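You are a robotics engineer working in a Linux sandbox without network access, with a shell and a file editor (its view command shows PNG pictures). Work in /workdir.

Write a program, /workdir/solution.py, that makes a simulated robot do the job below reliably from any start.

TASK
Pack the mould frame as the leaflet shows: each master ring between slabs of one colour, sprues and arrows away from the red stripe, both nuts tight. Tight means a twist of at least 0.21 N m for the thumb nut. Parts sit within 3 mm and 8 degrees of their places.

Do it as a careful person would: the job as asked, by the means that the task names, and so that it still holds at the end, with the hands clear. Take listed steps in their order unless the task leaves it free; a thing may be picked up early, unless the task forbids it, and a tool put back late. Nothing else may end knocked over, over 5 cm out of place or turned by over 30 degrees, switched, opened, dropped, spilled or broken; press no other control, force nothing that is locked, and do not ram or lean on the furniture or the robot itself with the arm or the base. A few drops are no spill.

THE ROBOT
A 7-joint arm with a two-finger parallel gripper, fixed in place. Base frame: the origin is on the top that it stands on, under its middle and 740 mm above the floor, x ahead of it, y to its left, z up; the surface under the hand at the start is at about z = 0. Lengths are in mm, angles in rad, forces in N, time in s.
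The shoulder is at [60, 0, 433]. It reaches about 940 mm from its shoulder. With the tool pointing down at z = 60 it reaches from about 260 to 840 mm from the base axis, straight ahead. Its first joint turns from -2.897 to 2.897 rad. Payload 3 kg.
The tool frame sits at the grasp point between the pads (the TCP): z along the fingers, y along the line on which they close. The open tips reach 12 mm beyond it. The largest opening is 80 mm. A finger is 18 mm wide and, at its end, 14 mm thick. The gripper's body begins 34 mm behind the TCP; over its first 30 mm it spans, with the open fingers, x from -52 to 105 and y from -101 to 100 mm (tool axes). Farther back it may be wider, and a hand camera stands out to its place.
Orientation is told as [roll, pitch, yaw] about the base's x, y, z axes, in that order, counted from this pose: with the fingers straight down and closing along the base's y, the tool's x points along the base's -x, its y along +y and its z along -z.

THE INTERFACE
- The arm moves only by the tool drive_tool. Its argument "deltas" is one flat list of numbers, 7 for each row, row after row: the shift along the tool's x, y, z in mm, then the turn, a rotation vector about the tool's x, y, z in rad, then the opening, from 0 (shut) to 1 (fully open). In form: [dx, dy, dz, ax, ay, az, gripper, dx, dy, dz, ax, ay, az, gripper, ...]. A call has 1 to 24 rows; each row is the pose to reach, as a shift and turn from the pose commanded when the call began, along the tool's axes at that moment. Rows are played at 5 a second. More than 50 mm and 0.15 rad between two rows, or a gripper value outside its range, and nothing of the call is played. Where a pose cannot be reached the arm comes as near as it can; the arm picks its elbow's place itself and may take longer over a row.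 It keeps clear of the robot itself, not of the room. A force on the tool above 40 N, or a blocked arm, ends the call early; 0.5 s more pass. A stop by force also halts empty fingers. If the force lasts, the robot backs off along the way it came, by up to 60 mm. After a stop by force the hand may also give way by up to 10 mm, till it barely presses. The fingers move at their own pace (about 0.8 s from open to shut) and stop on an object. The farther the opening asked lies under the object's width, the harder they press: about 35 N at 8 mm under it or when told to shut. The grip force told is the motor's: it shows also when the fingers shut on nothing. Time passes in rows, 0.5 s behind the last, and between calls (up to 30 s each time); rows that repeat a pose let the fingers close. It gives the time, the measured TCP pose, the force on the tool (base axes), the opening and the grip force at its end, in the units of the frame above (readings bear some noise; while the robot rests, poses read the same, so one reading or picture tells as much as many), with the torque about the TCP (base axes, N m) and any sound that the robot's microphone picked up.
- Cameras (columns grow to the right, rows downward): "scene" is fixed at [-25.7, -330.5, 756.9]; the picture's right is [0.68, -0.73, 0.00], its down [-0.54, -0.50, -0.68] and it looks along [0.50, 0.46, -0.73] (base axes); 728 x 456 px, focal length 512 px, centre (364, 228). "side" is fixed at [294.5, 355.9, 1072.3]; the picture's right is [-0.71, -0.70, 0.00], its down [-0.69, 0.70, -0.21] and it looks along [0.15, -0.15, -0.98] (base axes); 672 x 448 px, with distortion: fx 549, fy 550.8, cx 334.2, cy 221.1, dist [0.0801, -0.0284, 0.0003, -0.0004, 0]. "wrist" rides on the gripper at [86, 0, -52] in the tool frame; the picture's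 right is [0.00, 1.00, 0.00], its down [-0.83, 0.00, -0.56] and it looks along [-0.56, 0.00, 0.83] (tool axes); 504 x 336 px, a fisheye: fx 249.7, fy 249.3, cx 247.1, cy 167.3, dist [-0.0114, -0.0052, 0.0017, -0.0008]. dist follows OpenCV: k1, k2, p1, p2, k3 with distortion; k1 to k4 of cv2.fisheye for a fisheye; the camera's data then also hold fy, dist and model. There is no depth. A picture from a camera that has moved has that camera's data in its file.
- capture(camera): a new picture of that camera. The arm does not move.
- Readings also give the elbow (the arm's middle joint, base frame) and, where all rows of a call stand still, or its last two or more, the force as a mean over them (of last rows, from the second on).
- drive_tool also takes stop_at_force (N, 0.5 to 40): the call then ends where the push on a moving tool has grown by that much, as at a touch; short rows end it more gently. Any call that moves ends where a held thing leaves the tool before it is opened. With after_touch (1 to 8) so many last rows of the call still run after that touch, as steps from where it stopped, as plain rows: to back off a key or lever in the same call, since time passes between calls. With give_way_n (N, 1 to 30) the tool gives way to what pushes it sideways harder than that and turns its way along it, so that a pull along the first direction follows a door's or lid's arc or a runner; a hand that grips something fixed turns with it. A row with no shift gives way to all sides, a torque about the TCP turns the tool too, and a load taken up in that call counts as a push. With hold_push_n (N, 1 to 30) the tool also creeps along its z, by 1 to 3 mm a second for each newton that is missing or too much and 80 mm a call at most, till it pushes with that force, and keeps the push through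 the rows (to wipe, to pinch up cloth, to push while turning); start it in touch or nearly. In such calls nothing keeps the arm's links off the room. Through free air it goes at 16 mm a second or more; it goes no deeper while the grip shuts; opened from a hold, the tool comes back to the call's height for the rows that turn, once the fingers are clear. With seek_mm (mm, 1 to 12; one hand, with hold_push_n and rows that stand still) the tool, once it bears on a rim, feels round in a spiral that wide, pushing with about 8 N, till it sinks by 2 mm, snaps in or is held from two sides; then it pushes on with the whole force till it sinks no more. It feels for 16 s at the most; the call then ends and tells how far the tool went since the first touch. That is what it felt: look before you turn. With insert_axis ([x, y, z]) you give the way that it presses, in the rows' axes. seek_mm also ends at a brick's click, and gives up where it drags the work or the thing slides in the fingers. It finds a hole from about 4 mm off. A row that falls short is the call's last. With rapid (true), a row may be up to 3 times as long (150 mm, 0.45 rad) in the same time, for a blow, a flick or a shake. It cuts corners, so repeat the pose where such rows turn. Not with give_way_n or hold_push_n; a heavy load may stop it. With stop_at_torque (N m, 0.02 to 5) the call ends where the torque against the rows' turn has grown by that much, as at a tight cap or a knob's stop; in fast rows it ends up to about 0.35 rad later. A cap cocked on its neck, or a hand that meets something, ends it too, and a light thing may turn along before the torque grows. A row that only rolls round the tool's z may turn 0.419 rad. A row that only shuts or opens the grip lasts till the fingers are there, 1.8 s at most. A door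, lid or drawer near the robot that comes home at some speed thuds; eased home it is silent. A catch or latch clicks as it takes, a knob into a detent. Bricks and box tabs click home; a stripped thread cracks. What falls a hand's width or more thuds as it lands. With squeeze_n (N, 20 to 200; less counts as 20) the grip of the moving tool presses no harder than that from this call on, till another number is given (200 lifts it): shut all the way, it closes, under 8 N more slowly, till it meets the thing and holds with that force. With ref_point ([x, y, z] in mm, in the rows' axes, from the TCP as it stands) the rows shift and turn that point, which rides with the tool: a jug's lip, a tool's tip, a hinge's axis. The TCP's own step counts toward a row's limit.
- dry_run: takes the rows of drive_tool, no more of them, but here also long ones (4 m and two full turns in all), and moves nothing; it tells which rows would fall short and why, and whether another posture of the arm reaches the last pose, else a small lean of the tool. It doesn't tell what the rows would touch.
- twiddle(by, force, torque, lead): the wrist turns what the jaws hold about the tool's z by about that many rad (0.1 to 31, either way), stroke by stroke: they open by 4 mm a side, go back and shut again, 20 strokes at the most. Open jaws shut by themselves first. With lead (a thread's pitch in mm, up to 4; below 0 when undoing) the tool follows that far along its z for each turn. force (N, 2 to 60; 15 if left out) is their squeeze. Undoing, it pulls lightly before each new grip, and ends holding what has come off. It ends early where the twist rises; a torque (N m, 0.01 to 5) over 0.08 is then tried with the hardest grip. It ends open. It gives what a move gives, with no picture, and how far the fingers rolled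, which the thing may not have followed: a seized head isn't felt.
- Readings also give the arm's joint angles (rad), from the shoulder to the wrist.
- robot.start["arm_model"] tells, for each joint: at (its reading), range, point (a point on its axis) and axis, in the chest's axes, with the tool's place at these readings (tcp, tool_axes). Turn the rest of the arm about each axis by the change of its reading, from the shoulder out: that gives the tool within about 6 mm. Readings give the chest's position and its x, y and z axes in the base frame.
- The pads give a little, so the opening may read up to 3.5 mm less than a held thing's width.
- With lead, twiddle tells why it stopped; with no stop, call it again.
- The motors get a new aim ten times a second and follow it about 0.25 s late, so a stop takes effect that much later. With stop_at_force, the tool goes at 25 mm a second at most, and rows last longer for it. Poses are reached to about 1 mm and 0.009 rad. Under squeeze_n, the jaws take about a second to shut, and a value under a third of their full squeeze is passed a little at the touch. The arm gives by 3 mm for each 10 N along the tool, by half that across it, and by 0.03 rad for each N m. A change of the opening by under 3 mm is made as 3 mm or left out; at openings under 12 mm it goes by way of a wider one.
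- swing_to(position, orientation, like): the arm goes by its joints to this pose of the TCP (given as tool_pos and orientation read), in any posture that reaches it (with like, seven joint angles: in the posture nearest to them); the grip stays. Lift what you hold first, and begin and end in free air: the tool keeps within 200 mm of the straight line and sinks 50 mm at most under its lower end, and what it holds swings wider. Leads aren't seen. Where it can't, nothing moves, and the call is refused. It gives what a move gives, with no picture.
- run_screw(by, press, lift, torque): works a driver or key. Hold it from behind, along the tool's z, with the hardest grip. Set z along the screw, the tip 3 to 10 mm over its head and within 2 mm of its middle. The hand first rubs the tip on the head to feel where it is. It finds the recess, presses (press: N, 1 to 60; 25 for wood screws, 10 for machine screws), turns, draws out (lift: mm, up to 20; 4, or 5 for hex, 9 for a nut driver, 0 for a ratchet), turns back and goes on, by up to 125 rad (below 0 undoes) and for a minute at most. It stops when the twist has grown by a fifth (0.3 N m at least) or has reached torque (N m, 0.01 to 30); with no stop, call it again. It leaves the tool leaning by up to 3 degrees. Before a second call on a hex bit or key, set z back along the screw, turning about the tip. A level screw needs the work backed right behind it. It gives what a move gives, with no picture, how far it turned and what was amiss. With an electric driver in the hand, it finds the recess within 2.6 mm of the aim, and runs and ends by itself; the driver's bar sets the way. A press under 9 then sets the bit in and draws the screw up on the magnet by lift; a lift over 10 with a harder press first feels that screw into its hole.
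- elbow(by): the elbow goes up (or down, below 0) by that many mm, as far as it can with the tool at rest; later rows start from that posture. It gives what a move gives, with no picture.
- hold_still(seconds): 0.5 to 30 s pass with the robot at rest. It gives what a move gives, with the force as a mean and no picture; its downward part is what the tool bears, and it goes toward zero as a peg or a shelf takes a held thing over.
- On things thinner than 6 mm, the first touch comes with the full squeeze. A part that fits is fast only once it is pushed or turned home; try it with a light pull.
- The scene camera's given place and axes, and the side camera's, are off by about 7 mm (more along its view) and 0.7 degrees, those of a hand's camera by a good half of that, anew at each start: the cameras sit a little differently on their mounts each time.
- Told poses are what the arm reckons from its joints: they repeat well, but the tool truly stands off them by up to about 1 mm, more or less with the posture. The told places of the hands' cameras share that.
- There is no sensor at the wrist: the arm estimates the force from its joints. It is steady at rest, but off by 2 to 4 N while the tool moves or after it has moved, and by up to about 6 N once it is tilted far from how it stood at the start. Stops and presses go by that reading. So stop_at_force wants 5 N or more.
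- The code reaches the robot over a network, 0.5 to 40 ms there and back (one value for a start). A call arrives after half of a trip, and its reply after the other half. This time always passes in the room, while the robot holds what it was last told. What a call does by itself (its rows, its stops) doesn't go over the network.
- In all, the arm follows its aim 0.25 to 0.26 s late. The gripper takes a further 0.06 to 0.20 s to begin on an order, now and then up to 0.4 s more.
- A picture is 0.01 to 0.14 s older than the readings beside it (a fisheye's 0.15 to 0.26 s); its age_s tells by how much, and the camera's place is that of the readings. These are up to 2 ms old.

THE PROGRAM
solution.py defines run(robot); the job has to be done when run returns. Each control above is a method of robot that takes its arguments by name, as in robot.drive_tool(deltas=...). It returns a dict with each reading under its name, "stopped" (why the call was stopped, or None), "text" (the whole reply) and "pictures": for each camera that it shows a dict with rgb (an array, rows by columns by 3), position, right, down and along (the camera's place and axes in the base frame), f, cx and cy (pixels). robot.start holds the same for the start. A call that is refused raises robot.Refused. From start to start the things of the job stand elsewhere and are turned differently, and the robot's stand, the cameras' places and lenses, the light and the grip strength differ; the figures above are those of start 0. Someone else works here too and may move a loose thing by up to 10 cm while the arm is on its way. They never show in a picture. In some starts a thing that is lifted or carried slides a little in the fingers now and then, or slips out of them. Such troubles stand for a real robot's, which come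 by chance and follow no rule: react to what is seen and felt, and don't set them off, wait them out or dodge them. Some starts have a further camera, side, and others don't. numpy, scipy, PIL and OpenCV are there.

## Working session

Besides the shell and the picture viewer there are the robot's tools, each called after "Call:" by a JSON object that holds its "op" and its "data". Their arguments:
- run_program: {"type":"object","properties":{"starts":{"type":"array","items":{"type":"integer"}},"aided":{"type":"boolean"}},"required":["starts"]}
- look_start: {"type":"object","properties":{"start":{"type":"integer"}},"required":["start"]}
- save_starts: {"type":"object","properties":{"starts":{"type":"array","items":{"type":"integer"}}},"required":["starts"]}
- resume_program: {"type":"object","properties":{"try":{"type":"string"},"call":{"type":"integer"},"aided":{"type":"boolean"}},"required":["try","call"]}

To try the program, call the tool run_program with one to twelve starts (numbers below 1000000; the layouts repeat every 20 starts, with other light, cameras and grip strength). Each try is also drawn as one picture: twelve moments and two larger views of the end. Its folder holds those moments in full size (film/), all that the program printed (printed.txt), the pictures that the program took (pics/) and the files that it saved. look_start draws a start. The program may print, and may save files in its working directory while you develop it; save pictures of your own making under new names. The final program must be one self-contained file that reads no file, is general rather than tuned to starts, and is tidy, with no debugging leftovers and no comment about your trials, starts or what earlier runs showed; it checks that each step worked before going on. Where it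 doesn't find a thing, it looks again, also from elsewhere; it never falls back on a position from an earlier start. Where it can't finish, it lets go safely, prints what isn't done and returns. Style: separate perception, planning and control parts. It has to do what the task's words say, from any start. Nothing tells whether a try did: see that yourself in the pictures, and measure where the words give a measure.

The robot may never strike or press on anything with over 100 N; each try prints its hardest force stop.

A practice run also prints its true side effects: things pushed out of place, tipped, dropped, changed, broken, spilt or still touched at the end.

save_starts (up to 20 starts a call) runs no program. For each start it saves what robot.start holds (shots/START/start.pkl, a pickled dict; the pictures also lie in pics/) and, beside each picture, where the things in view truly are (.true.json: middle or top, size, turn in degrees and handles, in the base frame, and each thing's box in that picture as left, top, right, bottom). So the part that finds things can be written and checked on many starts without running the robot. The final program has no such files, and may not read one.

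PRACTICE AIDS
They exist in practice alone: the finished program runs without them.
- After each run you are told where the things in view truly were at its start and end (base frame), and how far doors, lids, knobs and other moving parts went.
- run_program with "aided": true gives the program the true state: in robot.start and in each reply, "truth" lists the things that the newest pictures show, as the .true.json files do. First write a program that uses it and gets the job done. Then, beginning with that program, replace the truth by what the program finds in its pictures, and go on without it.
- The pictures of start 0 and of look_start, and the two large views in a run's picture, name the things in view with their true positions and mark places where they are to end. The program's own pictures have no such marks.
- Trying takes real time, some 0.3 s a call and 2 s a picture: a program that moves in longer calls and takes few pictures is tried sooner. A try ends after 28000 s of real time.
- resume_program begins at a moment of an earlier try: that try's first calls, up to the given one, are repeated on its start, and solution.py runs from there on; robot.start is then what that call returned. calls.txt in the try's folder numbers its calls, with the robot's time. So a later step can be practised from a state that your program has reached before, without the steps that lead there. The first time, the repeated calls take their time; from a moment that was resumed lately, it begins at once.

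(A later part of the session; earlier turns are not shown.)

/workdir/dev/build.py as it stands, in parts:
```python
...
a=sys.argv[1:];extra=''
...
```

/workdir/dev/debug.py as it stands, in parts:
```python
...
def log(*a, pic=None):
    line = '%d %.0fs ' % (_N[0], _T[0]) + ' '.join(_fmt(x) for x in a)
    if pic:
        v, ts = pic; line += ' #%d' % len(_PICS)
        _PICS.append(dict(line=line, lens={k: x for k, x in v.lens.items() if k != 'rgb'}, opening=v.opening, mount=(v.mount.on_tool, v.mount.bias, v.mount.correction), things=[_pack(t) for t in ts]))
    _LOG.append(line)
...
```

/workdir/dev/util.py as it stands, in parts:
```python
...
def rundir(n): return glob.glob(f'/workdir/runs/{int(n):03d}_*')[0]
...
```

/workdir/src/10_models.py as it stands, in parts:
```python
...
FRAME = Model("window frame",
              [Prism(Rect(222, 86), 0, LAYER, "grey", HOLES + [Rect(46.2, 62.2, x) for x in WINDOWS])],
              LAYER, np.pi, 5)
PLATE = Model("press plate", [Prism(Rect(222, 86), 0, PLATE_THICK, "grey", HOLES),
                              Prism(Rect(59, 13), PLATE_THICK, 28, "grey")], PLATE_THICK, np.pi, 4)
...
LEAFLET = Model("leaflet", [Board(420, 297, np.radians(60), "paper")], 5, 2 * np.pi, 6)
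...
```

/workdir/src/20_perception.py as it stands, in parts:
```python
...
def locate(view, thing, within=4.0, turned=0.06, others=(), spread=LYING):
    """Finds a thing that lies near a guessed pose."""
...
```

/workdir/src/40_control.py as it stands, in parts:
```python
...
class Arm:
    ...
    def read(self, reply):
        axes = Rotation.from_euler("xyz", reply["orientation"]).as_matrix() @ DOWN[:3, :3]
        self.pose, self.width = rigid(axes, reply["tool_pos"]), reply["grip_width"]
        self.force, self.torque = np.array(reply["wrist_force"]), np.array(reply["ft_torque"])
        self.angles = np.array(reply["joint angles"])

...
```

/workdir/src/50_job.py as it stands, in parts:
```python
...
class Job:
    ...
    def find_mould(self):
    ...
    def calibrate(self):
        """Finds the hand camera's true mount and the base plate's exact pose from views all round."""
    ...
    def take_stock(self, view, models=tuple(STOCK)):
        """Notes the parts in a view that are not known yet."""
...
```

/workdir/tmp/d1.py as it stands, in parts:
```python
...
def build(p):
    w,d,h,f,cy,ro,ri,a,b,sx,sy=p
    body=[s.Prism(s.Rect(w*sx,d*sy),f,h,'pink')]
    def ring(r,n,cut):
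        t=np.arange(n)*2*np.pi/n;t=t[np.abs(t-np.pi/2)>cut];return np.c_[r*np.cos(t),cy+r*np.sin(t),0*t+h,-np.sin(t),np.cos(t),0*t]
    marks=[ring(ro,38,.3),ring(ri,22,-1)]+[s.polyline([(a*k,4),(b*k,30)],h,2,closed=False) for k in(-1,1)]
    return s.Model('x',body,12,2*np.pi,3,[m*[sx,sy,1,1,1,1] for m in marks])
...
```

```bash
cd /workdir && cat src/50_job.py; cat dev/build.py dev/debug.py dev/util.py dev/show.py
```

```text
# ======================================================================================
# The job
# ======================================================================================

STOCK = {LEAFLET: 1, PLATE: 1, FRAME: 2, HOLDER: 1, **{slab: 1 for slab in SLABS}, NUT: 2, RING: 3}
STEADY = (0.6, 0.6, 0.6, 0.003, 0.003, 0.004)  # how far the mould may seem off its known pose


class Job:
    def __init__(self, robot):
        self.robot = robot
        self.reach = Reach(robot.start)
        self.planner = Planner(self.reach)
        self.arm = Arm(robot, self.planner)
        self.stack = Stack(Thing(BASE, np.eye(4)))
        self.mould = None                     # the stack at its pose
        self.bench = []                       # the things round it
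        self.places = []                      # where things have lain: these points are on the bench
        self.load = None                      # the part in the hand, with its pose in the tool frame
        self.source = None                    # that part as it lay

    # ---------------------------------------------------------------------------- moving

    def obstacles(self, but=None):
        things = [thing for thing in [self.mould, *self.bench] if thing and thing is not but]
        return np.vstack([STAND] + [thing.points for thing in things])

    def travel(self, goal):
        self.arm.move(*self.planner.route(self.arm.aim, goal, self.load, self.obstacles()), settle=3)

    def fly(self, goal):
        """Takes the empty hand to a pose, by the joints where it can, so that the elbow stays upright."""
        arm = self.arm
        plan = self.planner.swing(arm.aim, arm.angles, goal, self.obstacles())
        if plan:
            arm.move(plan[0])
            arm.swing(*plan[1:])
        arm.opening = 80.0
        self.travel(goal)

    def look_at(self, target, height, yaw=None, avoid=()):
        yaw = yaw_of(self.arm.aim) if yaw is None else yaw
        tool = self.planner.viewpoint(target, height, self.obstacles(), yaw, avoid)
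        if tool is None:
            raise Failure("there is no pose from which to see that place")
        self.fly(tool)
        return self.arm.look()

    # --------------------------------------------------------------------------- finding

    def overviews(self):
        """Views of the whole bench: those of the start, then new ones from high above."""
        pictures = self.robot.start["pictures"]
        yield self.arm.view_of(pictures["wrist"])
        yield from (View(picture) for name, picture in pictures.items() if name != "wrist")
        for bearing in (0, 0.8, -0.8, 1.6, -1.6):
            self.fly(pose(*self.reach.shoulder[:2], 330, bearing) @ pose(450) @ DOWN)
            yield self.arm.look()
            yield View(self.robot.capture(camera="scene")["pictures"]["scene"])

    def find_mould(self):
        for overview in self.overviews():
            for rough in detect(overview, BASE, self.reach.shoulder, 750):
                self.arm.move(at_height(self.arm.aim, max(self.arm.aim[2, 3], 300)))
                view = self.look_at(carry(rough.pose, (0, 70, 0)), 290, yaw_of(rough.pose) + np.pi / 2)
                for base in detect(view, BASE, rough.pose[:, 3], 100):
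                    self.mould = Thing(self.stack, base.pose)
                    self.take_stock(view, [LEAFLET, PLATE, FRAME])
                    return
        raise Failure("the base plate is nowhere to be seen")

    def calibrate(self):
        """Finds the hand camera's true mount and the base plate's exact pose from views all round."""
        views = []
        for yaw, height, y in ((0, 200, 0), (0, 90, 0), (-1, 110, 0), (1.2, 110, 0), (2.1, 100, -10), (np.pi, 90, -25)):
            tool = self.mould.pose @ pose(0, y, height, np.pi / 2 + yaw) @ DOWN
            if self.reach.slack(tool) > 5 and clearance(tool, 80, self.obstacles()) > 12:
                self.fly(tool)
                views.append(self.arm.look())
        base = Thing(BASE, self.mould.pose)
        misfit = calibrate(self.arm.mount, views, [base])
        log('calib', len(views), misfit, self.arm.mount.correction, base.pose, pic=(views[1], [base]))  # DBG
        if misfit > 0.6:
            raise Failure("the views of the base plate do not agree")
        self.mould.pose = base.pose

    def on_bench(self, model):
        return [thing for thing in self.bench if thing.model is model]

    def missing(self, model):
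        return STOCK.get(model, 0) - len(self.on_bench(model)) - len(self.stack.of(model))

    def take_stock(self, view, models=tuple(STOCK)):
        """Notes the parts in a view that are not known yet."""
        eye = view.camera[:3, 3]
        middle = eye[:2] - 0.45 * eye[2] * view.tool[:2, 0]
        for model in models:
            if self.missing(model) > 0:
                for thing in detect(view, model, middle, 1.1 * eye[2], self.missing(model), [self.mould, *self.bench]):
                    free = all(other.gap(thing.points).min() > -4 for other in [self.mould, *self.bench] if other.model is not LEAFLET)
                    if free and (self.missing(thing.model) > 0 or thing.model in SLABS):
                        self.bench.append(thing)
                        self.places.append(thing.pose[:2, 3])
                        self.bench += [Thing(PIN, thing.pose @ pose(x, 0, 4)) for x in (-30, 30) if model is HOLDER]
                        log('stock', thing.model.name, thing.pose, thing.support, colour_match(view, thing))  # DBG
        log('survey', pic=(view, self.bench or [self.mould]))  # DBG

    def survey(self, models, rounds=((180, 0), (130, np.pi), (150, np.pi / 2))):
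        """Looks over the bench round the mould, from other sides in each round, till no such part is missing."""
        for height, turned in rounds:
            for x, y in ((-240, 70), (-240, -130), (0, -140), (240, -90), (240, 110), (0, 130)):
                if any(self.missing(model) > 0 for model in models):
                    yaw = yaw_of(self.mould.pose) + np.pi / 2 + turned
                    self.take_stock(self.look_at(carry(self.mould.pose, (x, y, 0)), height, yaw))

    def confirm(self, view, part, within):
        """Updates a part's pose from a near view. Tells whether it is still there."""
        others = [thing for thing in [self.mould, *self.bench] if thing is not part]
        if part.model is PIN or within < 5:
            found = [locate(view, part, min(within, 4), 0.04, others)]
            log('confirm', part.model.name, inverse(part.pose) @ found[0].pose, found[0].support, colour_match(view, found[0]), pic=(view, found))  # DBG
            found = [thing for thing in found if thing.support > 0.3 and colour_match(view, thing) > 0.2]
        else:
            found = detect(view, part.model, part.pose[:, 3], within, 1, others)
            log('confirm', part.model.name, [(t.model.name, _fmt(inverse(part.pose) @ t.pose), _fmt(t.support), _fmt(colour_match(view, t))) for t in found], pic=(view, found or [part]))  # DBG
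        if found and found[0].model is part.model:
            part.pose = found[0].pose
            return True
        self.bench = [thing for thing in self.bench if thing is not part] + found[:1]
        return False

    def find(self, model, seat):
        """A part of this kind on the bench, just seen from near."""
        for _ in range(5):
            if not self.on_bench(model):
                self.survey([model])
            plans = [(self.planner.grasp_to_fit(t, seat, self.obstacles(t)), t) for t in self.on_bench(model)]
            if not plans:
                break
            (_, grasp, _), part = min(plans, key=lambda plan: plan[0][0])
            view = self.look_at(part.pose[:3, 3], 90, yaw_of(part.pose @ grasp.tool) if grasp else None)
            if self.confirm(view, part, 40):
                return part
            self.take_stock(self.look_at(part.pose[:3, 3], 160))
        raise Failure(f"no {model.name} is to be found")

    # -------------------------------------------------------------------------- handling

    def take(self, part, grasp):
        """Picks a part up."""
        arm, tool = self.arm, part.pose @ grasp.tool
        arm.opening = grasp.opening
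        self.travel(at_height(tool, max(tool[2, 3] + 25, min(arm.aim[2, 3], 90))))
        arm.move(raised(tool, 25), stride=5, settle=3, stop_at_force=12)
        if not self.confirm(arm.look(), part, 2.5):
            raise Failure(f"the {part.model.name} is gone from its place")
        tool = part.pose @ grasp.tool
        arm.move(raised(tool, 20), tool, stride=5, settle=2, stop_at_force=10)
        arm.grip(0.0)
        if abs(arm.width - grasp.width + 1) > 3.5:
            raise Failure(f"the fingers missed the {part.model.name}")
        view = arm.look()
        model = part.model
        if model in SLABS:
            model = squashed(model, abs(grasp.tool[0, 1]) > 0.7, arm.width)
        seen = refine(view, Thing(model, part.pose), (0.6, 1, 0.2, 0.003, 0.003, 0.02), self.on_bench(HOLDER), pivot=view.tool)
        log('shut', arm.width, inverse(view.tool) @ seen.pose @ grasp.tool, seen.support, pic=(view, [seen]))  # DBG
        self.load, self.source = Thing(model, inverse(view.tool) @ seen.pose), part
        self.bench.remove(part)
        arm.move(raised(tool, 20), stride=10)

    def let_go(self):
        arm = self.arm
        arm.grip(min(80.0, arm.width + 8))
        self.load = None

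    def put_down(self, place):
        """Sets the load down on the bench."""
        arm, tool = self.arm, place @ inverse(self.load.pose)
        self.travel(raised(tool, 20))
        arm.move(raised(tool, 0.3), stride=4, stop_at_force=12)
        self.let_go()
        self.bench.append(Thing(self.source.model, place))
        arm.move(raised(arm.aim, 30), stride=15)

    def line_up(self, step, place):
        """Brings the load over its place on the base plate. Gives the tool's pose with the load at that place."""
        arm, load = self.arm, self.load
        self.travel(raised(self.mould.pose @ place, step.hover + 3) @ inverse(load.pose))
        for _ in range(3):
            view = arm.look()
            part = Thing(load.model, view.tool @ load.pose)
            mould = refine(view, self.mould, STEADY, [part], pivot=self.mould.pose @ place)
            loose = refine(view, part, (3, 1, 3, 0.01, 0.1, 0.02), [mould], (6, 3, 2, 1.5), view.tool)  # DBG
            part = refine(view, part, (0.5, 0.5, 0.2, 0.003, 0.006, 0.02), [mould], pivot=view.tool)
            log('slide', inverse(view.tool) @ part.pose @ inverse(load.pose), part.support, 'loose', inverse(view.tool) @ loose.pose @ inverse(load.pose), loose.support, arm.width, pic=(view, [part, mould]))  # DBG
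            load.pose = inverse(view.tool) @ part.pose
            seat = pose(*(mould.pose @ place - self.mould.pose @ place)[:3, 3]) @ self.mould.pose @ place
            goal = (mould.pose @ place if load.model.radius > 60 else seat) @ inverse(load.pose)
            log('align', inverse(raised(goal, step.hover + 3)) @ view.tool, 'mould', inverse(self.mould.pose @ place) @ mould.pose @ place, mould.support)  # DBG
            arm.come_down_to(raised(goal, step.hover), load.model.radius * bool(load.model.period))
            if apart(goal, view.tool) < 1.5:
                break
        return goal

    def insert(self, step, place):
        left = self.arm.sink(raised(self.line_up(step, place), step.short))
        log('sunk', left, self.arm.force)  # DBG
        if left > 1.8:
            raise Failure(f"the {step.model.name} does not go in")

    def press_home(self, step):
        """Presses a slab down with the shut fingers. Gives how far it then stands proud."""
        arm = self.arm
        flush = pose(*carry(self.mould.pose @ step.seat, (0, 0, LAYER + TIP)), yaw_of(arm.aim)) @ DOWN
        arm.opening = 14.0
        arm.move(at_height(flush, arm.aim[2, 3]), raised(flush, 45), settle=3)
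        arm.move(raised(flush, 10), stride=12)
        for height in np.arange(7.5, -3, -2.5):
            arm.play([raised(flush, height)] * 2)
            if arm.lag() > 4:
                break
        proud = arm.pose[2, 3] - flush[2, 3]
        log('pressed', proud, arm.force)  # DBG
        arm.move(raised(flush, 45), stride=20)
        return proud

    def inspect(self, step):
        """Raises a failure unless the camera shows the part in its seat."""
        part = Thing(step.model, self.mould.pose @ step.seat)
        view = self.look_at(part.pose[:3, 3], 100)
        mould = refine(view, self.mould, STEADY, [part], pivot=part.pose)
        part = refine(view, Thing(step.model, mould.pose @ step.seat), (1, 1, 0.3, 0.005, 0.005, 0.05), [mould])
        off = inverse(mould.pose @ step.seat) @ part.pose
        log('placed', off, part.support, colour_match(view, part), pic=(view, [part, mould]))  # DBG
        if part.support < 0.5 or np.linalg.norm(off[:3, 3]) > 2.5:
            raise Failure(f"the {step.model.name} does not sit in its place")

    def screw_on(self, step):
        """Puts the held nut on its stud and runs it down till it is tight."""
        arm, stroke = self.arm, np.radians(300)
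        stud = (self.mould.pose @ step.seat)[:3, 3]
        yaw = self.reach.bearing(stud) + self.reach.roll_middle + stroke / 2
        spun = yaw - yaw_of(self.mould.pose @ step.seat @ inverse(self.load.pose))
        self.insert(step, step.seat @ pose(yaw=spun))
        arm.play([pose(*arm.aim[:2, 3], arm.aim[2, 3] - 1.8, yaw_of(arm.aim)) @ DOWN] * 2)
        log('preload', arm.lag(), arm.force)  # DBG
        self.load = None
        arm.spin_down(int((step.short - 0.6) / PITCH * 2 * np.pi / stroke + 0.4), stroke)
        for _ in range(4):
            if arm.tighten(7.0):
                arm.play([pose(*arm.aim[:3, 3], yaw_of(arm.aim)) @ DOWN])
                torque = arm.twist()
                log('torque', torque)  # DBG
                if torque >= TIGHT:
                    return
        raise Failure("the nut does not get tight")

    def attempt(self, step):
        seat = self.mould.pose @ step.seat
        part = self.find(step.model, seat)
        cost, grasp, place = self.planner.grasp_to_fit(part, seat, self.obstacles(part))
        if grasp is None:
            area = cv2.convexHull(np.float32(self.places))
            plan = self.planner.grasp_to_fetch(part, seat, self.obstacles(part), area)
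            if plan is None:
                raise Failure(f"the hand cannot get at the {step.model.name}")
            log('fetch', plan[0].tool, part.pose, plan[1])  # DBG
            self.take(part, plan[0])
            self.put_down(plan[1])
            return False
        log('grasp', cost, grasp.tool)  # DBG
        self.take(part, grasp)
        if step.model is NUT:
            self.screw_on(step)
        else:
            self.insert(step, inverse(self.mould.pose) @ place)
            self.let_go()
        self.arm.move(raised(self.arm.aim, 25), stride=13)
        self.inspect(step)
        if step.model in SLABS and self.press_home(step) > 1.8:
            raise Failure(f"the {step.model.name} stands proud")
        return True

    def recover(self):
        """Frees the hand after a failure."""
        arm = self.arm
        log('recover', arm.width, arm.pose, pic=(arm.look(), [Thing(self.load.model, arm.pose @ self.load.pose)] if self.load else [self.mould]))  # DBG
        if self.load and arm.width > 3:
            arm.move(raised(arm.aim, 5), at_height(arm.aim, STUD_TOP + 25), stride=8)
            self.put_down(self.source.pose)
        else:
            self.let_go()
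            arm.move(raised(arm.aim, 30), stride=15)
            self.take_stock(self.look_at(arm.aim[:3, 3] * [1, 1, 0], 150))

    def fit(self, step):
        for _ in range(4):
            try:
                if self.attempt(step):
                    self.stack.things.append(Thing(step.model, step.seat))
                    return
            except Failure as failure:
                log('FAIL', failure)  # DBG
                print(f"{step.model.name}: {failure}")
                self.recover()
        raise Failure(f"the {step.model.name} could not be fitted")

    def prepare(self):
        self.find_mould()
        self.calibrate()
        self.survey(STOCK, [(180, 0)])


def run(robot):
    job, steps = Job(robot), packing_steps()
    try:
        job.prepare()
        while steps:
            job.fit(steps[0])
            steps.pop(0)
        print("The mould frame is packed and both nuts are tight.")
    except Failure as failure:
        print(f"Stopped: {failure}. Not done: {', '.join(step.model.name for step in steps)}.")
    job.arm.move(at_height(job.arm.aim, max(job.arm.aim[2, 3], 180)))
"""build.py [final] | [first last [rundir]] [extra.py]"""
import sys,glob,pickle,zlib,base64
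src=''.join(open(f).read() for f in sorted(glob.glob('/workdir/src/*.py')))
a=sys.argv[1:];extra=''
if a and a[-1].endswith('.py'): extra=open(a.pop()).read()
if a==['final']:
    src=''.join(l for l in src.splitlines(True) if '# DBG' not in l).rstrip()+'\n'
else:
    first,last=(int(a[0]),int(a[1])) if a else (0,99);res=None
    if len(a)>2:
        d=glob.glob(f'/workdir/runs/{int(a[2]):03d}_*')[0];st=pickle.load(open(d+'/dbg.pkl','rb'))['states'][first]
        res=base64.b64encode(zlib.compress(pickle.dumps(st))).decode();print('resume',d.split('/')[-1],'call',st['call'])
    src+=open('/workdir/dev/debug.py').read()+f'_FIRST,_LAST,_RESUME={first},{last},{res!r}\n'+extra
compile(src,'solution.py','exec');open('/workdir/solution.py','w').write(src)


# ---- development harness ----
import pickle as _pk, io as _io, base64 as _b64, zlib as _zl, time as _tm, traceback as _tb
_LOG = []; _PICS = []; _N = [0]; _T = [0.0]
_MODELS = {m.name: m for m in list(globals().values()) + list(SLABS) if isinstance(m, Model)}
def _fmt(a):
    if isinstance(a, np.ndarray) and a.shape == (4, 4):
        s = step_of(a)
        if np.linalg.norm(s[3:]) < 0.3: return '[%.2f %.2f %.2f|%.0f %.0f %.0f]' % (*s[:3], *s[3:] * 1e3)
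        return '[%.1f %.1f %.1f|yaw %.1f tilt %.1f]' % (*s[:3], np.degrees(yaw_of(a)), np.degrees(tilt_of(a)))
    if isinstance(a, np.ndarray): return '(' + ' '.join('%.2f' % x for x in a.ravel()) + ')'
    if isinstance(a, (float, np.floating)): return '%.2f' % a
    return str(a)
def _pack(t): return ([_pack(x) for x in t.model.things] if isinstance(t.model, Stack) else t.model.name, t.pose.copy(), t.support)
def _unpack(p):
    if isinstance(p[0], str): return Thing(_MODELS[p[0]], p[1], p[2])
    st = Stack(_unpack(p[0][0])); st.things = [_unpack(x) for x in p[0]]; return Thing(st, p[1], p[2])
def log(*a, pic=None):
    line = '%d %.0fs ' % (_N[0], _T[0]) + ' '.join(_fmt(x) for x in a)
    if pic:
        v, ts = pic; line += ' #%d' % len(_PICS)
        _PICS.append(dict(line=line, lens={k: x for k, x in v.lens.items() if k != 'rgb'}, opening=v.opening, mount=(v.mount.on_tool, v.mount.bias, v.mount.correction), things=[_pack(t) for t in ts]))
    _LOG.append(line)
class _Spy:
    def __init__(s, r): s.r = r; s.start = r.start; s.Refused = r.Refused; s.calls = []; s.n = 0
    def __getattr__(s, name):
        def f(**kw):
            d = getattr(s.r, name)(**kw); _N[0] += 1; _T[0] = d.get('time', _T[0])
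            if name == 'capture':
                for p in d['pictures'].values(): p['n'] = s.n; p['cam'] = kw['camera']
                s.n += kw['camera'] == 'wrist'
            else:
                known = ('time', 'tool_pos', 'orientation', 'wrist_force', 'ft_torque', 'grip_', 'joint', 'elbow', 'chest')
                extra = ' / '.join(l for l in d['text'].split('\n') if not l.startswith(known))
                opts = {k: v for k, v in kw.items() if k != 'deltas'}
                s.calls.append('%d %s %s rows %d t %s p %s o %s F %s M %s g %s %s q %s | %s' % (_N[0], name, opts, len(kw.get('deltas', ())) // 7, d.get('time'), d.get('tool_pos'), d.get('orientation'), d.get('wrist_force'), d.get('ft_torque'), d.get('grip_width'), d.get('grip_force'), d.get('joint angles'), extra))
                extra = ' / '.join(l for l in extra.split(' / ') if not l.startswith(('mean force', 'stops so far')))
                if d['stopped'] or extra.strip(): log('!!', name, extra[:400])
            return d
        return f
def _state(job):
    m = job.arm.mount
    return dict(call=_N[0], pairs=m.pairs[:40], corr=m.correction, on=m.on_tool, bias=m.bias, mould=_pack(job.mould), bench=[_pack(t) for t in job.bench], aim=job.arm.aim, opening=job.arm.opening, places=job.places)
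def _restore(job, s):
    m = job.arm.mount; m.pairs, m.correction, m.on_tool, m.bias = s['pairs'], s['corr'], s['on'], s['bias']
    job.mould = _unpack(s['mould']); job.stack = job.mould.model; job.places = s['places']; job.bench = [_unpack(t) for t in s['bench']]
    job.arm.aim, job.arm.opening = s["aim"], s["opening"]; _N[0] = s['call']
def run(robot):
    spy = _Spy(robot); job = Job(spy); states = {}; t0 = _tm.time()
    try:
        if _RESUME: _restore(job, _pk.loads(_zl.decompress(_b64.b64decode(_RESUME))))
        else: job.prepare()
        _before(job)
        for k, step in enumerate(packing_steps()):
            if _FIRST <= k <= _LAST:
                states[k] = _state(job); log('== step', k, step.model.name, 'real %d' % (_tm.time() - t0)); job.fit(step)
        states[_LAST + 1] = _state(job)
        _extra(job); log('DONE')
    except Exception: log(_tb.format_exc()[-900:])
    log('real', _tm.time() - t0, 'cpu', _tm.process_time())
    open('log.txt', 'w').write('\n'.join(_LOG) + '\n'); open('replies.txt', 'w').write('\n'.join(spy.calls) + '\n')
    _pk.dump(dict(pics=_PICS, states=states), open('dbg.pkl', 'wb'))
def _extra(job): pass
def _before(job): pass
import numpy as np, cv2, pickle
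def sheet(ims,cols,path,scale=1):
    h=max(i.shape[0] for i in ims); w=max(i.shape[1] for i in ims)
    rows=(len(ims)+cols-1)//cols
    S=np.zeros((rows*h,cols*w,3),np.uint8)
    for k,i in enumerate(ims):
        if i.ndim==2: i=np.dstack([i]*3)
        S[k//cols*h:k//cols*h+i.shape[0],k%cols*w:k%cols*w+i.shape[1]]=np.clip(i,0,255)
    if scale!=1: S=cv2.resize(S,None,fx=scale,fy=scale,interpolation=cv2.INTER_CUBIC if scale>1 else cv2.INTER_AREA)
    cv2.imwrite(path,S[:,:,::-1])
import glob,types,sys
def load():
    m=types.ModuleType('sol'); sys.modules['sol']=m
    src=''.join(open(f).read() for f in sorted(glob.glob('/workdir/src/*.py')))
    open('/workdir/tmp/sol_cat.py','w').write(src)
    exec(compile(src,'/workdir/tmp/sol_cat.py','exec'),m.__dict__); return m
def overlay(s,view,things,sc=2,crop=None,gamma=.75,others=True):
    im=cv2.resize((255*(np.asarray(view.lens['rgb'])/255.)**gamma).astype(np.uint8),None,fx=sc,fy=sc,interpolation=cv2.INTER_CUBIC)
    for k,t in enumerate(things):
        _,px,_=s.visible_edges(view,t,[o for o in things if o is not t] if others else ())
        for p in px: cv2.circle(im,tuple(((p+.5)*sc*16-8).astype(int)),12,[(0,255,0),(255,0,0),(0,255,255),(255,255,0)][k%4],-1,cv2.LINE_AA,4)
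    if crop is not None:
        x,y,w,h=[int(v*sc) for v in crop]; x=min(max(x-w//2,0),im.shape[1]-w);y=min(max(y-h//2,0),im.shape[0]-h); im=im[y:y+h,x:x+w]
    return im
np.set_printoptions(suppress=True,precision=2,linewidth=170)
def loaddbg():
    s=load(); exec(open('/workdir/dev/debug.py').read(),s.__dict__); return s
def rundir(n): return glob.glob(f'/workdir/runs/{int(n):03d}_*')[0]
def pics(s,n):
    d=rundir(n);D=pickle.load(open(d+'/dbg.pkl','rb'))
    import json,os
    F=sorted(glob.glob(d+'/pics/*_wrist.png'),key=lambda f:int(os.path.basename(f).split('_')[0]))
    J={}
    for f in F:
        j=json.load(open(f[:-3]+'json'));J[(tuple(j['position']),j['age_s'])]=f
    def get(k):
        p=D['pics'][k];m=s.Mount();m.on_tool,m.bias,m.correction=p['mount']
        lens=dict(p['lens']);lens['rgb']=cv2.imread(J[(tuple(lens['position']),lens['age_s'])])[:,:,::-1].copy()
        return s.View(lens,m,p['opening']),[s._unpack(t) for t in p['things']],p['line']
    get.lines=[p['line'] for p in D['pics']];get.states=D['states']
    return get
"""show.py run [z<width>] [raw] k k ... -> tmp/a.png"""
from util import *
s=loaddbg();g=pics(s,sys.argv[1]);ims=[];w=None;raw=False
for a in sys.argv[2:]:
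    if a=='raw': raw=not raw;continue
    if a[0]=='z': w=int(a[1:]);continue
    if a[0]=='r': g=pics(s,a[1:]);continue
    v,T,l=g(int(a))
    if w:
        u=v.project(s.carry(T[0].pose,(T[0].model.low+T[0].model.high)/2));im=overlay(s,v,[] if raw else T,400/w,(*u,w,w*.8))
    else: im=overlay(s,v,[] if raw else T,1.25)
    im=np.ascontiguousarray(im);cv2.putText(im,a+' '+l.split()[2],(4,14),0,.5,(255,255,255),1);ims.append(im)
sheet(ims,min(len(ims),4 if w else 3),'/workdir/tmp/a.png')
```

```bash
cd /workdir; ls runs | tail -8; cat runs/020_start4/log.txt | cut -c1-170 | head -70
```

```text
015_start0
016_start0
017_start0
018_start0
019_start0
020_start3
020_start4
020_start8
3 8s stock leaflet [669.4 -30.0 0.0|yaw -135.0 tilt 0.0] 0.87 0.38
3 8s stock press plate [607.5 14.2 0.0|yaw 48.9 tilt 0.0] 0.92 0.99
3 8s stock window frame [365.8 -121.9 0.0|yaw 42.0 tilt 0.0] 0.99 0.98
3 8s stock window frame [234.5 9.4 0.0|yaw 50.8 tilt 0.0] 0.96 0.98
3 8s survey #0
19 29s calib 5 0.19 [3.89 -1.00 -1.57|-5 -0 -3] [532.7 116.7 -0.0|yaw -135.1 tilt 0.0] #1
23 37s stock pin holder [802.7 193.8 0.0|yaw 52.6 tilt 0.0] 0.89 0.81
23 37s stock pink cover [743.5 272.2 0.0|yaw -143.1 tilt 0.0] 0.99 0.96
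23 37s stock orange cover [796.9 334.7 0.0|yaw -163.7 tilt 0.0] 1.00 0.85
23 37s stock blue cover [695.7 216.1 0.0|yaw -132.8 tilt 0.0] 0.94 0.94
23 37s survey #2
26 52s stock pink bed [476.1 301.4 0.0|yaw -121.1 tilt 0.0] 0.97 0.92
26 52s stock orange bed [561.5 377.1 0.0|yaw -120.7 tilt 0.0] 0.90 0.82
26 52s stock blue bed [645.0 459.1 0.0|yaw -168.7 tilt 0.0] 0.98 0.99
26 52s stock master ring [471.2 225.0 0.0|yaw 138.6 tilt 0.0] 0.70 0.55
26 52s stock master ring [436.3 258.3 0.0|yaw 127.4 tilt 0.0] 0.61 0.66
26 52s survey #3
29 66s stock master ring [369.3 132.2 0.0|yaw 158.4 tilt 0.0] 0.63 0.66
29 66s survey #4
32 74s stock thumb nut [414.09 -191.33 0.00|0 0 0] 0.88 0.87
32 74s stock thumb nut [512.91 -133.10 0.00|0 0 0] 0.83 0.85
32 74s survey #5
32 74s == step 0 guide pin real 86
35 81s confirm guide pin [0.32 1.40 0.00|0 0 0] 0.55 0.79 #6
35 81s grasp 2.20 [0.0 0.0 32.0|yaw -105.0 tilt 180.0]
38 85s confirm guide pin [0.11 -0.12 0.00|0 0 -0] 0.61 0.68 #7
41 89s shut 6.80 [0.07 -0.26 -0.07|-2 2 -3] 0.60 #8
44 93s slide [0.14 0.24 0.02|-1 1 -0] 0.76 loose [-0.16 0.24 0.20|-5 7 -0] 0.80 6.80 #9
44 93s align [0.03 -0.40 0.22|-0 1 1] mould [0.17 -0.08 0.06|0 1 0] 0.87
51 100s sunk 0.09 (1.10 0.70 0.80)
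57 106s placed [0.17 0.44 -0.00|-0 -0 0] 0.98 0.83 #10
57 106s == step 1 guide pin real 104
60 110s confirm guide pin [-0.03 1.73 0.00|0 0 0] 0.67 0.73 #11
60 110s grasp 5.31 [0.0 0.0 33.6|yaw -45.0 tilt 168.0]
63 114s confirm guide pin [0.25 -0.60 0.00|0 0 -0] 0.69 0.69 #12
66 118s shut 6.80 [-0.23 -0.59 0.11|-2 -2 -1] 0.49 #13
69 123s slide [0.32 -0.18 0.10|1 -0 -0] 0.78 loose [-1.43 0.78 1.21|-0 -15 -0] 0.84 6.80 #14
69 123s align [-0.02 -0.15 -0.07|-2 -2 -1] mould [0.19 -0.03 -0.17|-2 -1 1] 0.76
76 130s sunk 0.34 (-1.80 0.10 3.90)
82 136s placed [-0.35 0.32 -0.01|-0 -2 0] 0.95 0.81 #15
82 136s == step 2 window frame real 125
85 140s confirm window frame [('window frame', '[2.34 -0.80 0.00|0 0 3]', '0.96', '0.99')] #16
85 140s grasp 1.40 [0.0 0.0 17.5|yaw -90.0 tilt 180.0]
88 145s confirm window frame [0.09 -0.37 0.00|0 0 0] 0.94 0.98 #17
91 148s shut 69.90 [0.58 0.05 -0.10|-3 -1 -3] 0.96 #18
94 153s slide [-0.07 -0.02 -0.52|1 -2 -0] 0.97 loose [-0.04 -0.02 -0.54|1 -2 -0] 0.97 69.80 #19
94 153s align [0.25 -0.76 -0.58|1 -2 2] mould [0.57 -0.06 -0.27|-1 3 0] 0.82
121 180s sunk -0.11 (-0.50 1.20 -2.00)
127 186s placed [0.17 -0.09 0.18|5 -3 -2] 0.95 0.47 #20
127 186s == step 3 pink bed real 161
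130 190s confirm pink bed [('pink bed', '[0.65 0.15 0.00|0 0 8]', '0.85', '0.99')] #21
130 190s grasp 5.89 [0.0 0.0 16.5|yaw 180.0 tilt 180.0]
133 195s confirm pink bed [0.31 -0.00 0.00|0 0 5] 0.75 0.84 #22
136 199s shut 58.30 [-0.17 -0.07 0.37|0 2 -12] 0.66 #23
139 203s slide [-0.15 0.03 0.14|1 -2 3] 0.73 loose [-0.72 0.09 0.59|5 -9 10] 0.73 58.30 #24
139 203s align [0.01 -0.03 -0.43|-2 2 -0] mould [-0.06 0.15 -0.38|-1 1 -4] 0.83
144 208s caught 0.00 2.27 [0.08 0.10 -2.27|-6 -2 -3] (-3.50 -1.50 5.60) (0.11 -0.05 0.11)
145 211s sunk -0.03 (-1.30 2.50 -1.00)
151 216s placed [-0.45 -0.00 -0.37|1 -1 -8] 0.82 1.00 #25
158 224s pressed -0.50 (-3.30 1.00 7.40)
159 225s DONE
159 225s real 201.14 cpu 47.05
```

```bash
cd /workdir && python3 - <<'E'
import re
p='dev/build.py';s=open(p).read()
s=s.replace("d=glob.glob(f'/workdir/runs/{int(a[2]):03d}_*')[0]","n,_,k=a[2].partition('_');d=glob.glob(f'/workdir/runs/{int(n):03d}_start{k or \"*\"}')[0]")
open(p,'w').write(s)
p='dev/util.py';s=open(p).read()
s=s.replace("def rundir(n): return glob.glob(f'/workdir/runs/{int(n):03d}_*')[0]","def rundir(n):\n    n,_,k=str(n).partition('_');return glob.glob(f'/workdir/runs/{int(n):03d}_start'+(k or '*'))[0]")
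open(p,'w').write(s)
p='src/50_job.py';s=open(p).read()
s=s.replace("""                    self.take_stock(view, [LEAFLET, PLATE, FRAME])
                    return
""","""                    self.take_stock(view, [LEAFLET, PLATE, FRAME])
                    return view
""")
s=s.replace("""        self.find_mould()
        self.calibrate()
""","""        view = self.find_mould()
        self.calibrate()
        self.bench = [locate(view, thing, 14, 0.03) for thing in self.bench]
        log('relocated', *[t.pose for t in self.bench], *[t.support for t in self.bench])  # DBG
""")
open(p,'w').write(s)
E
python3 --version; python3 dev/build.py && echo ok
```

```text
Python 3.13.15
ok
```

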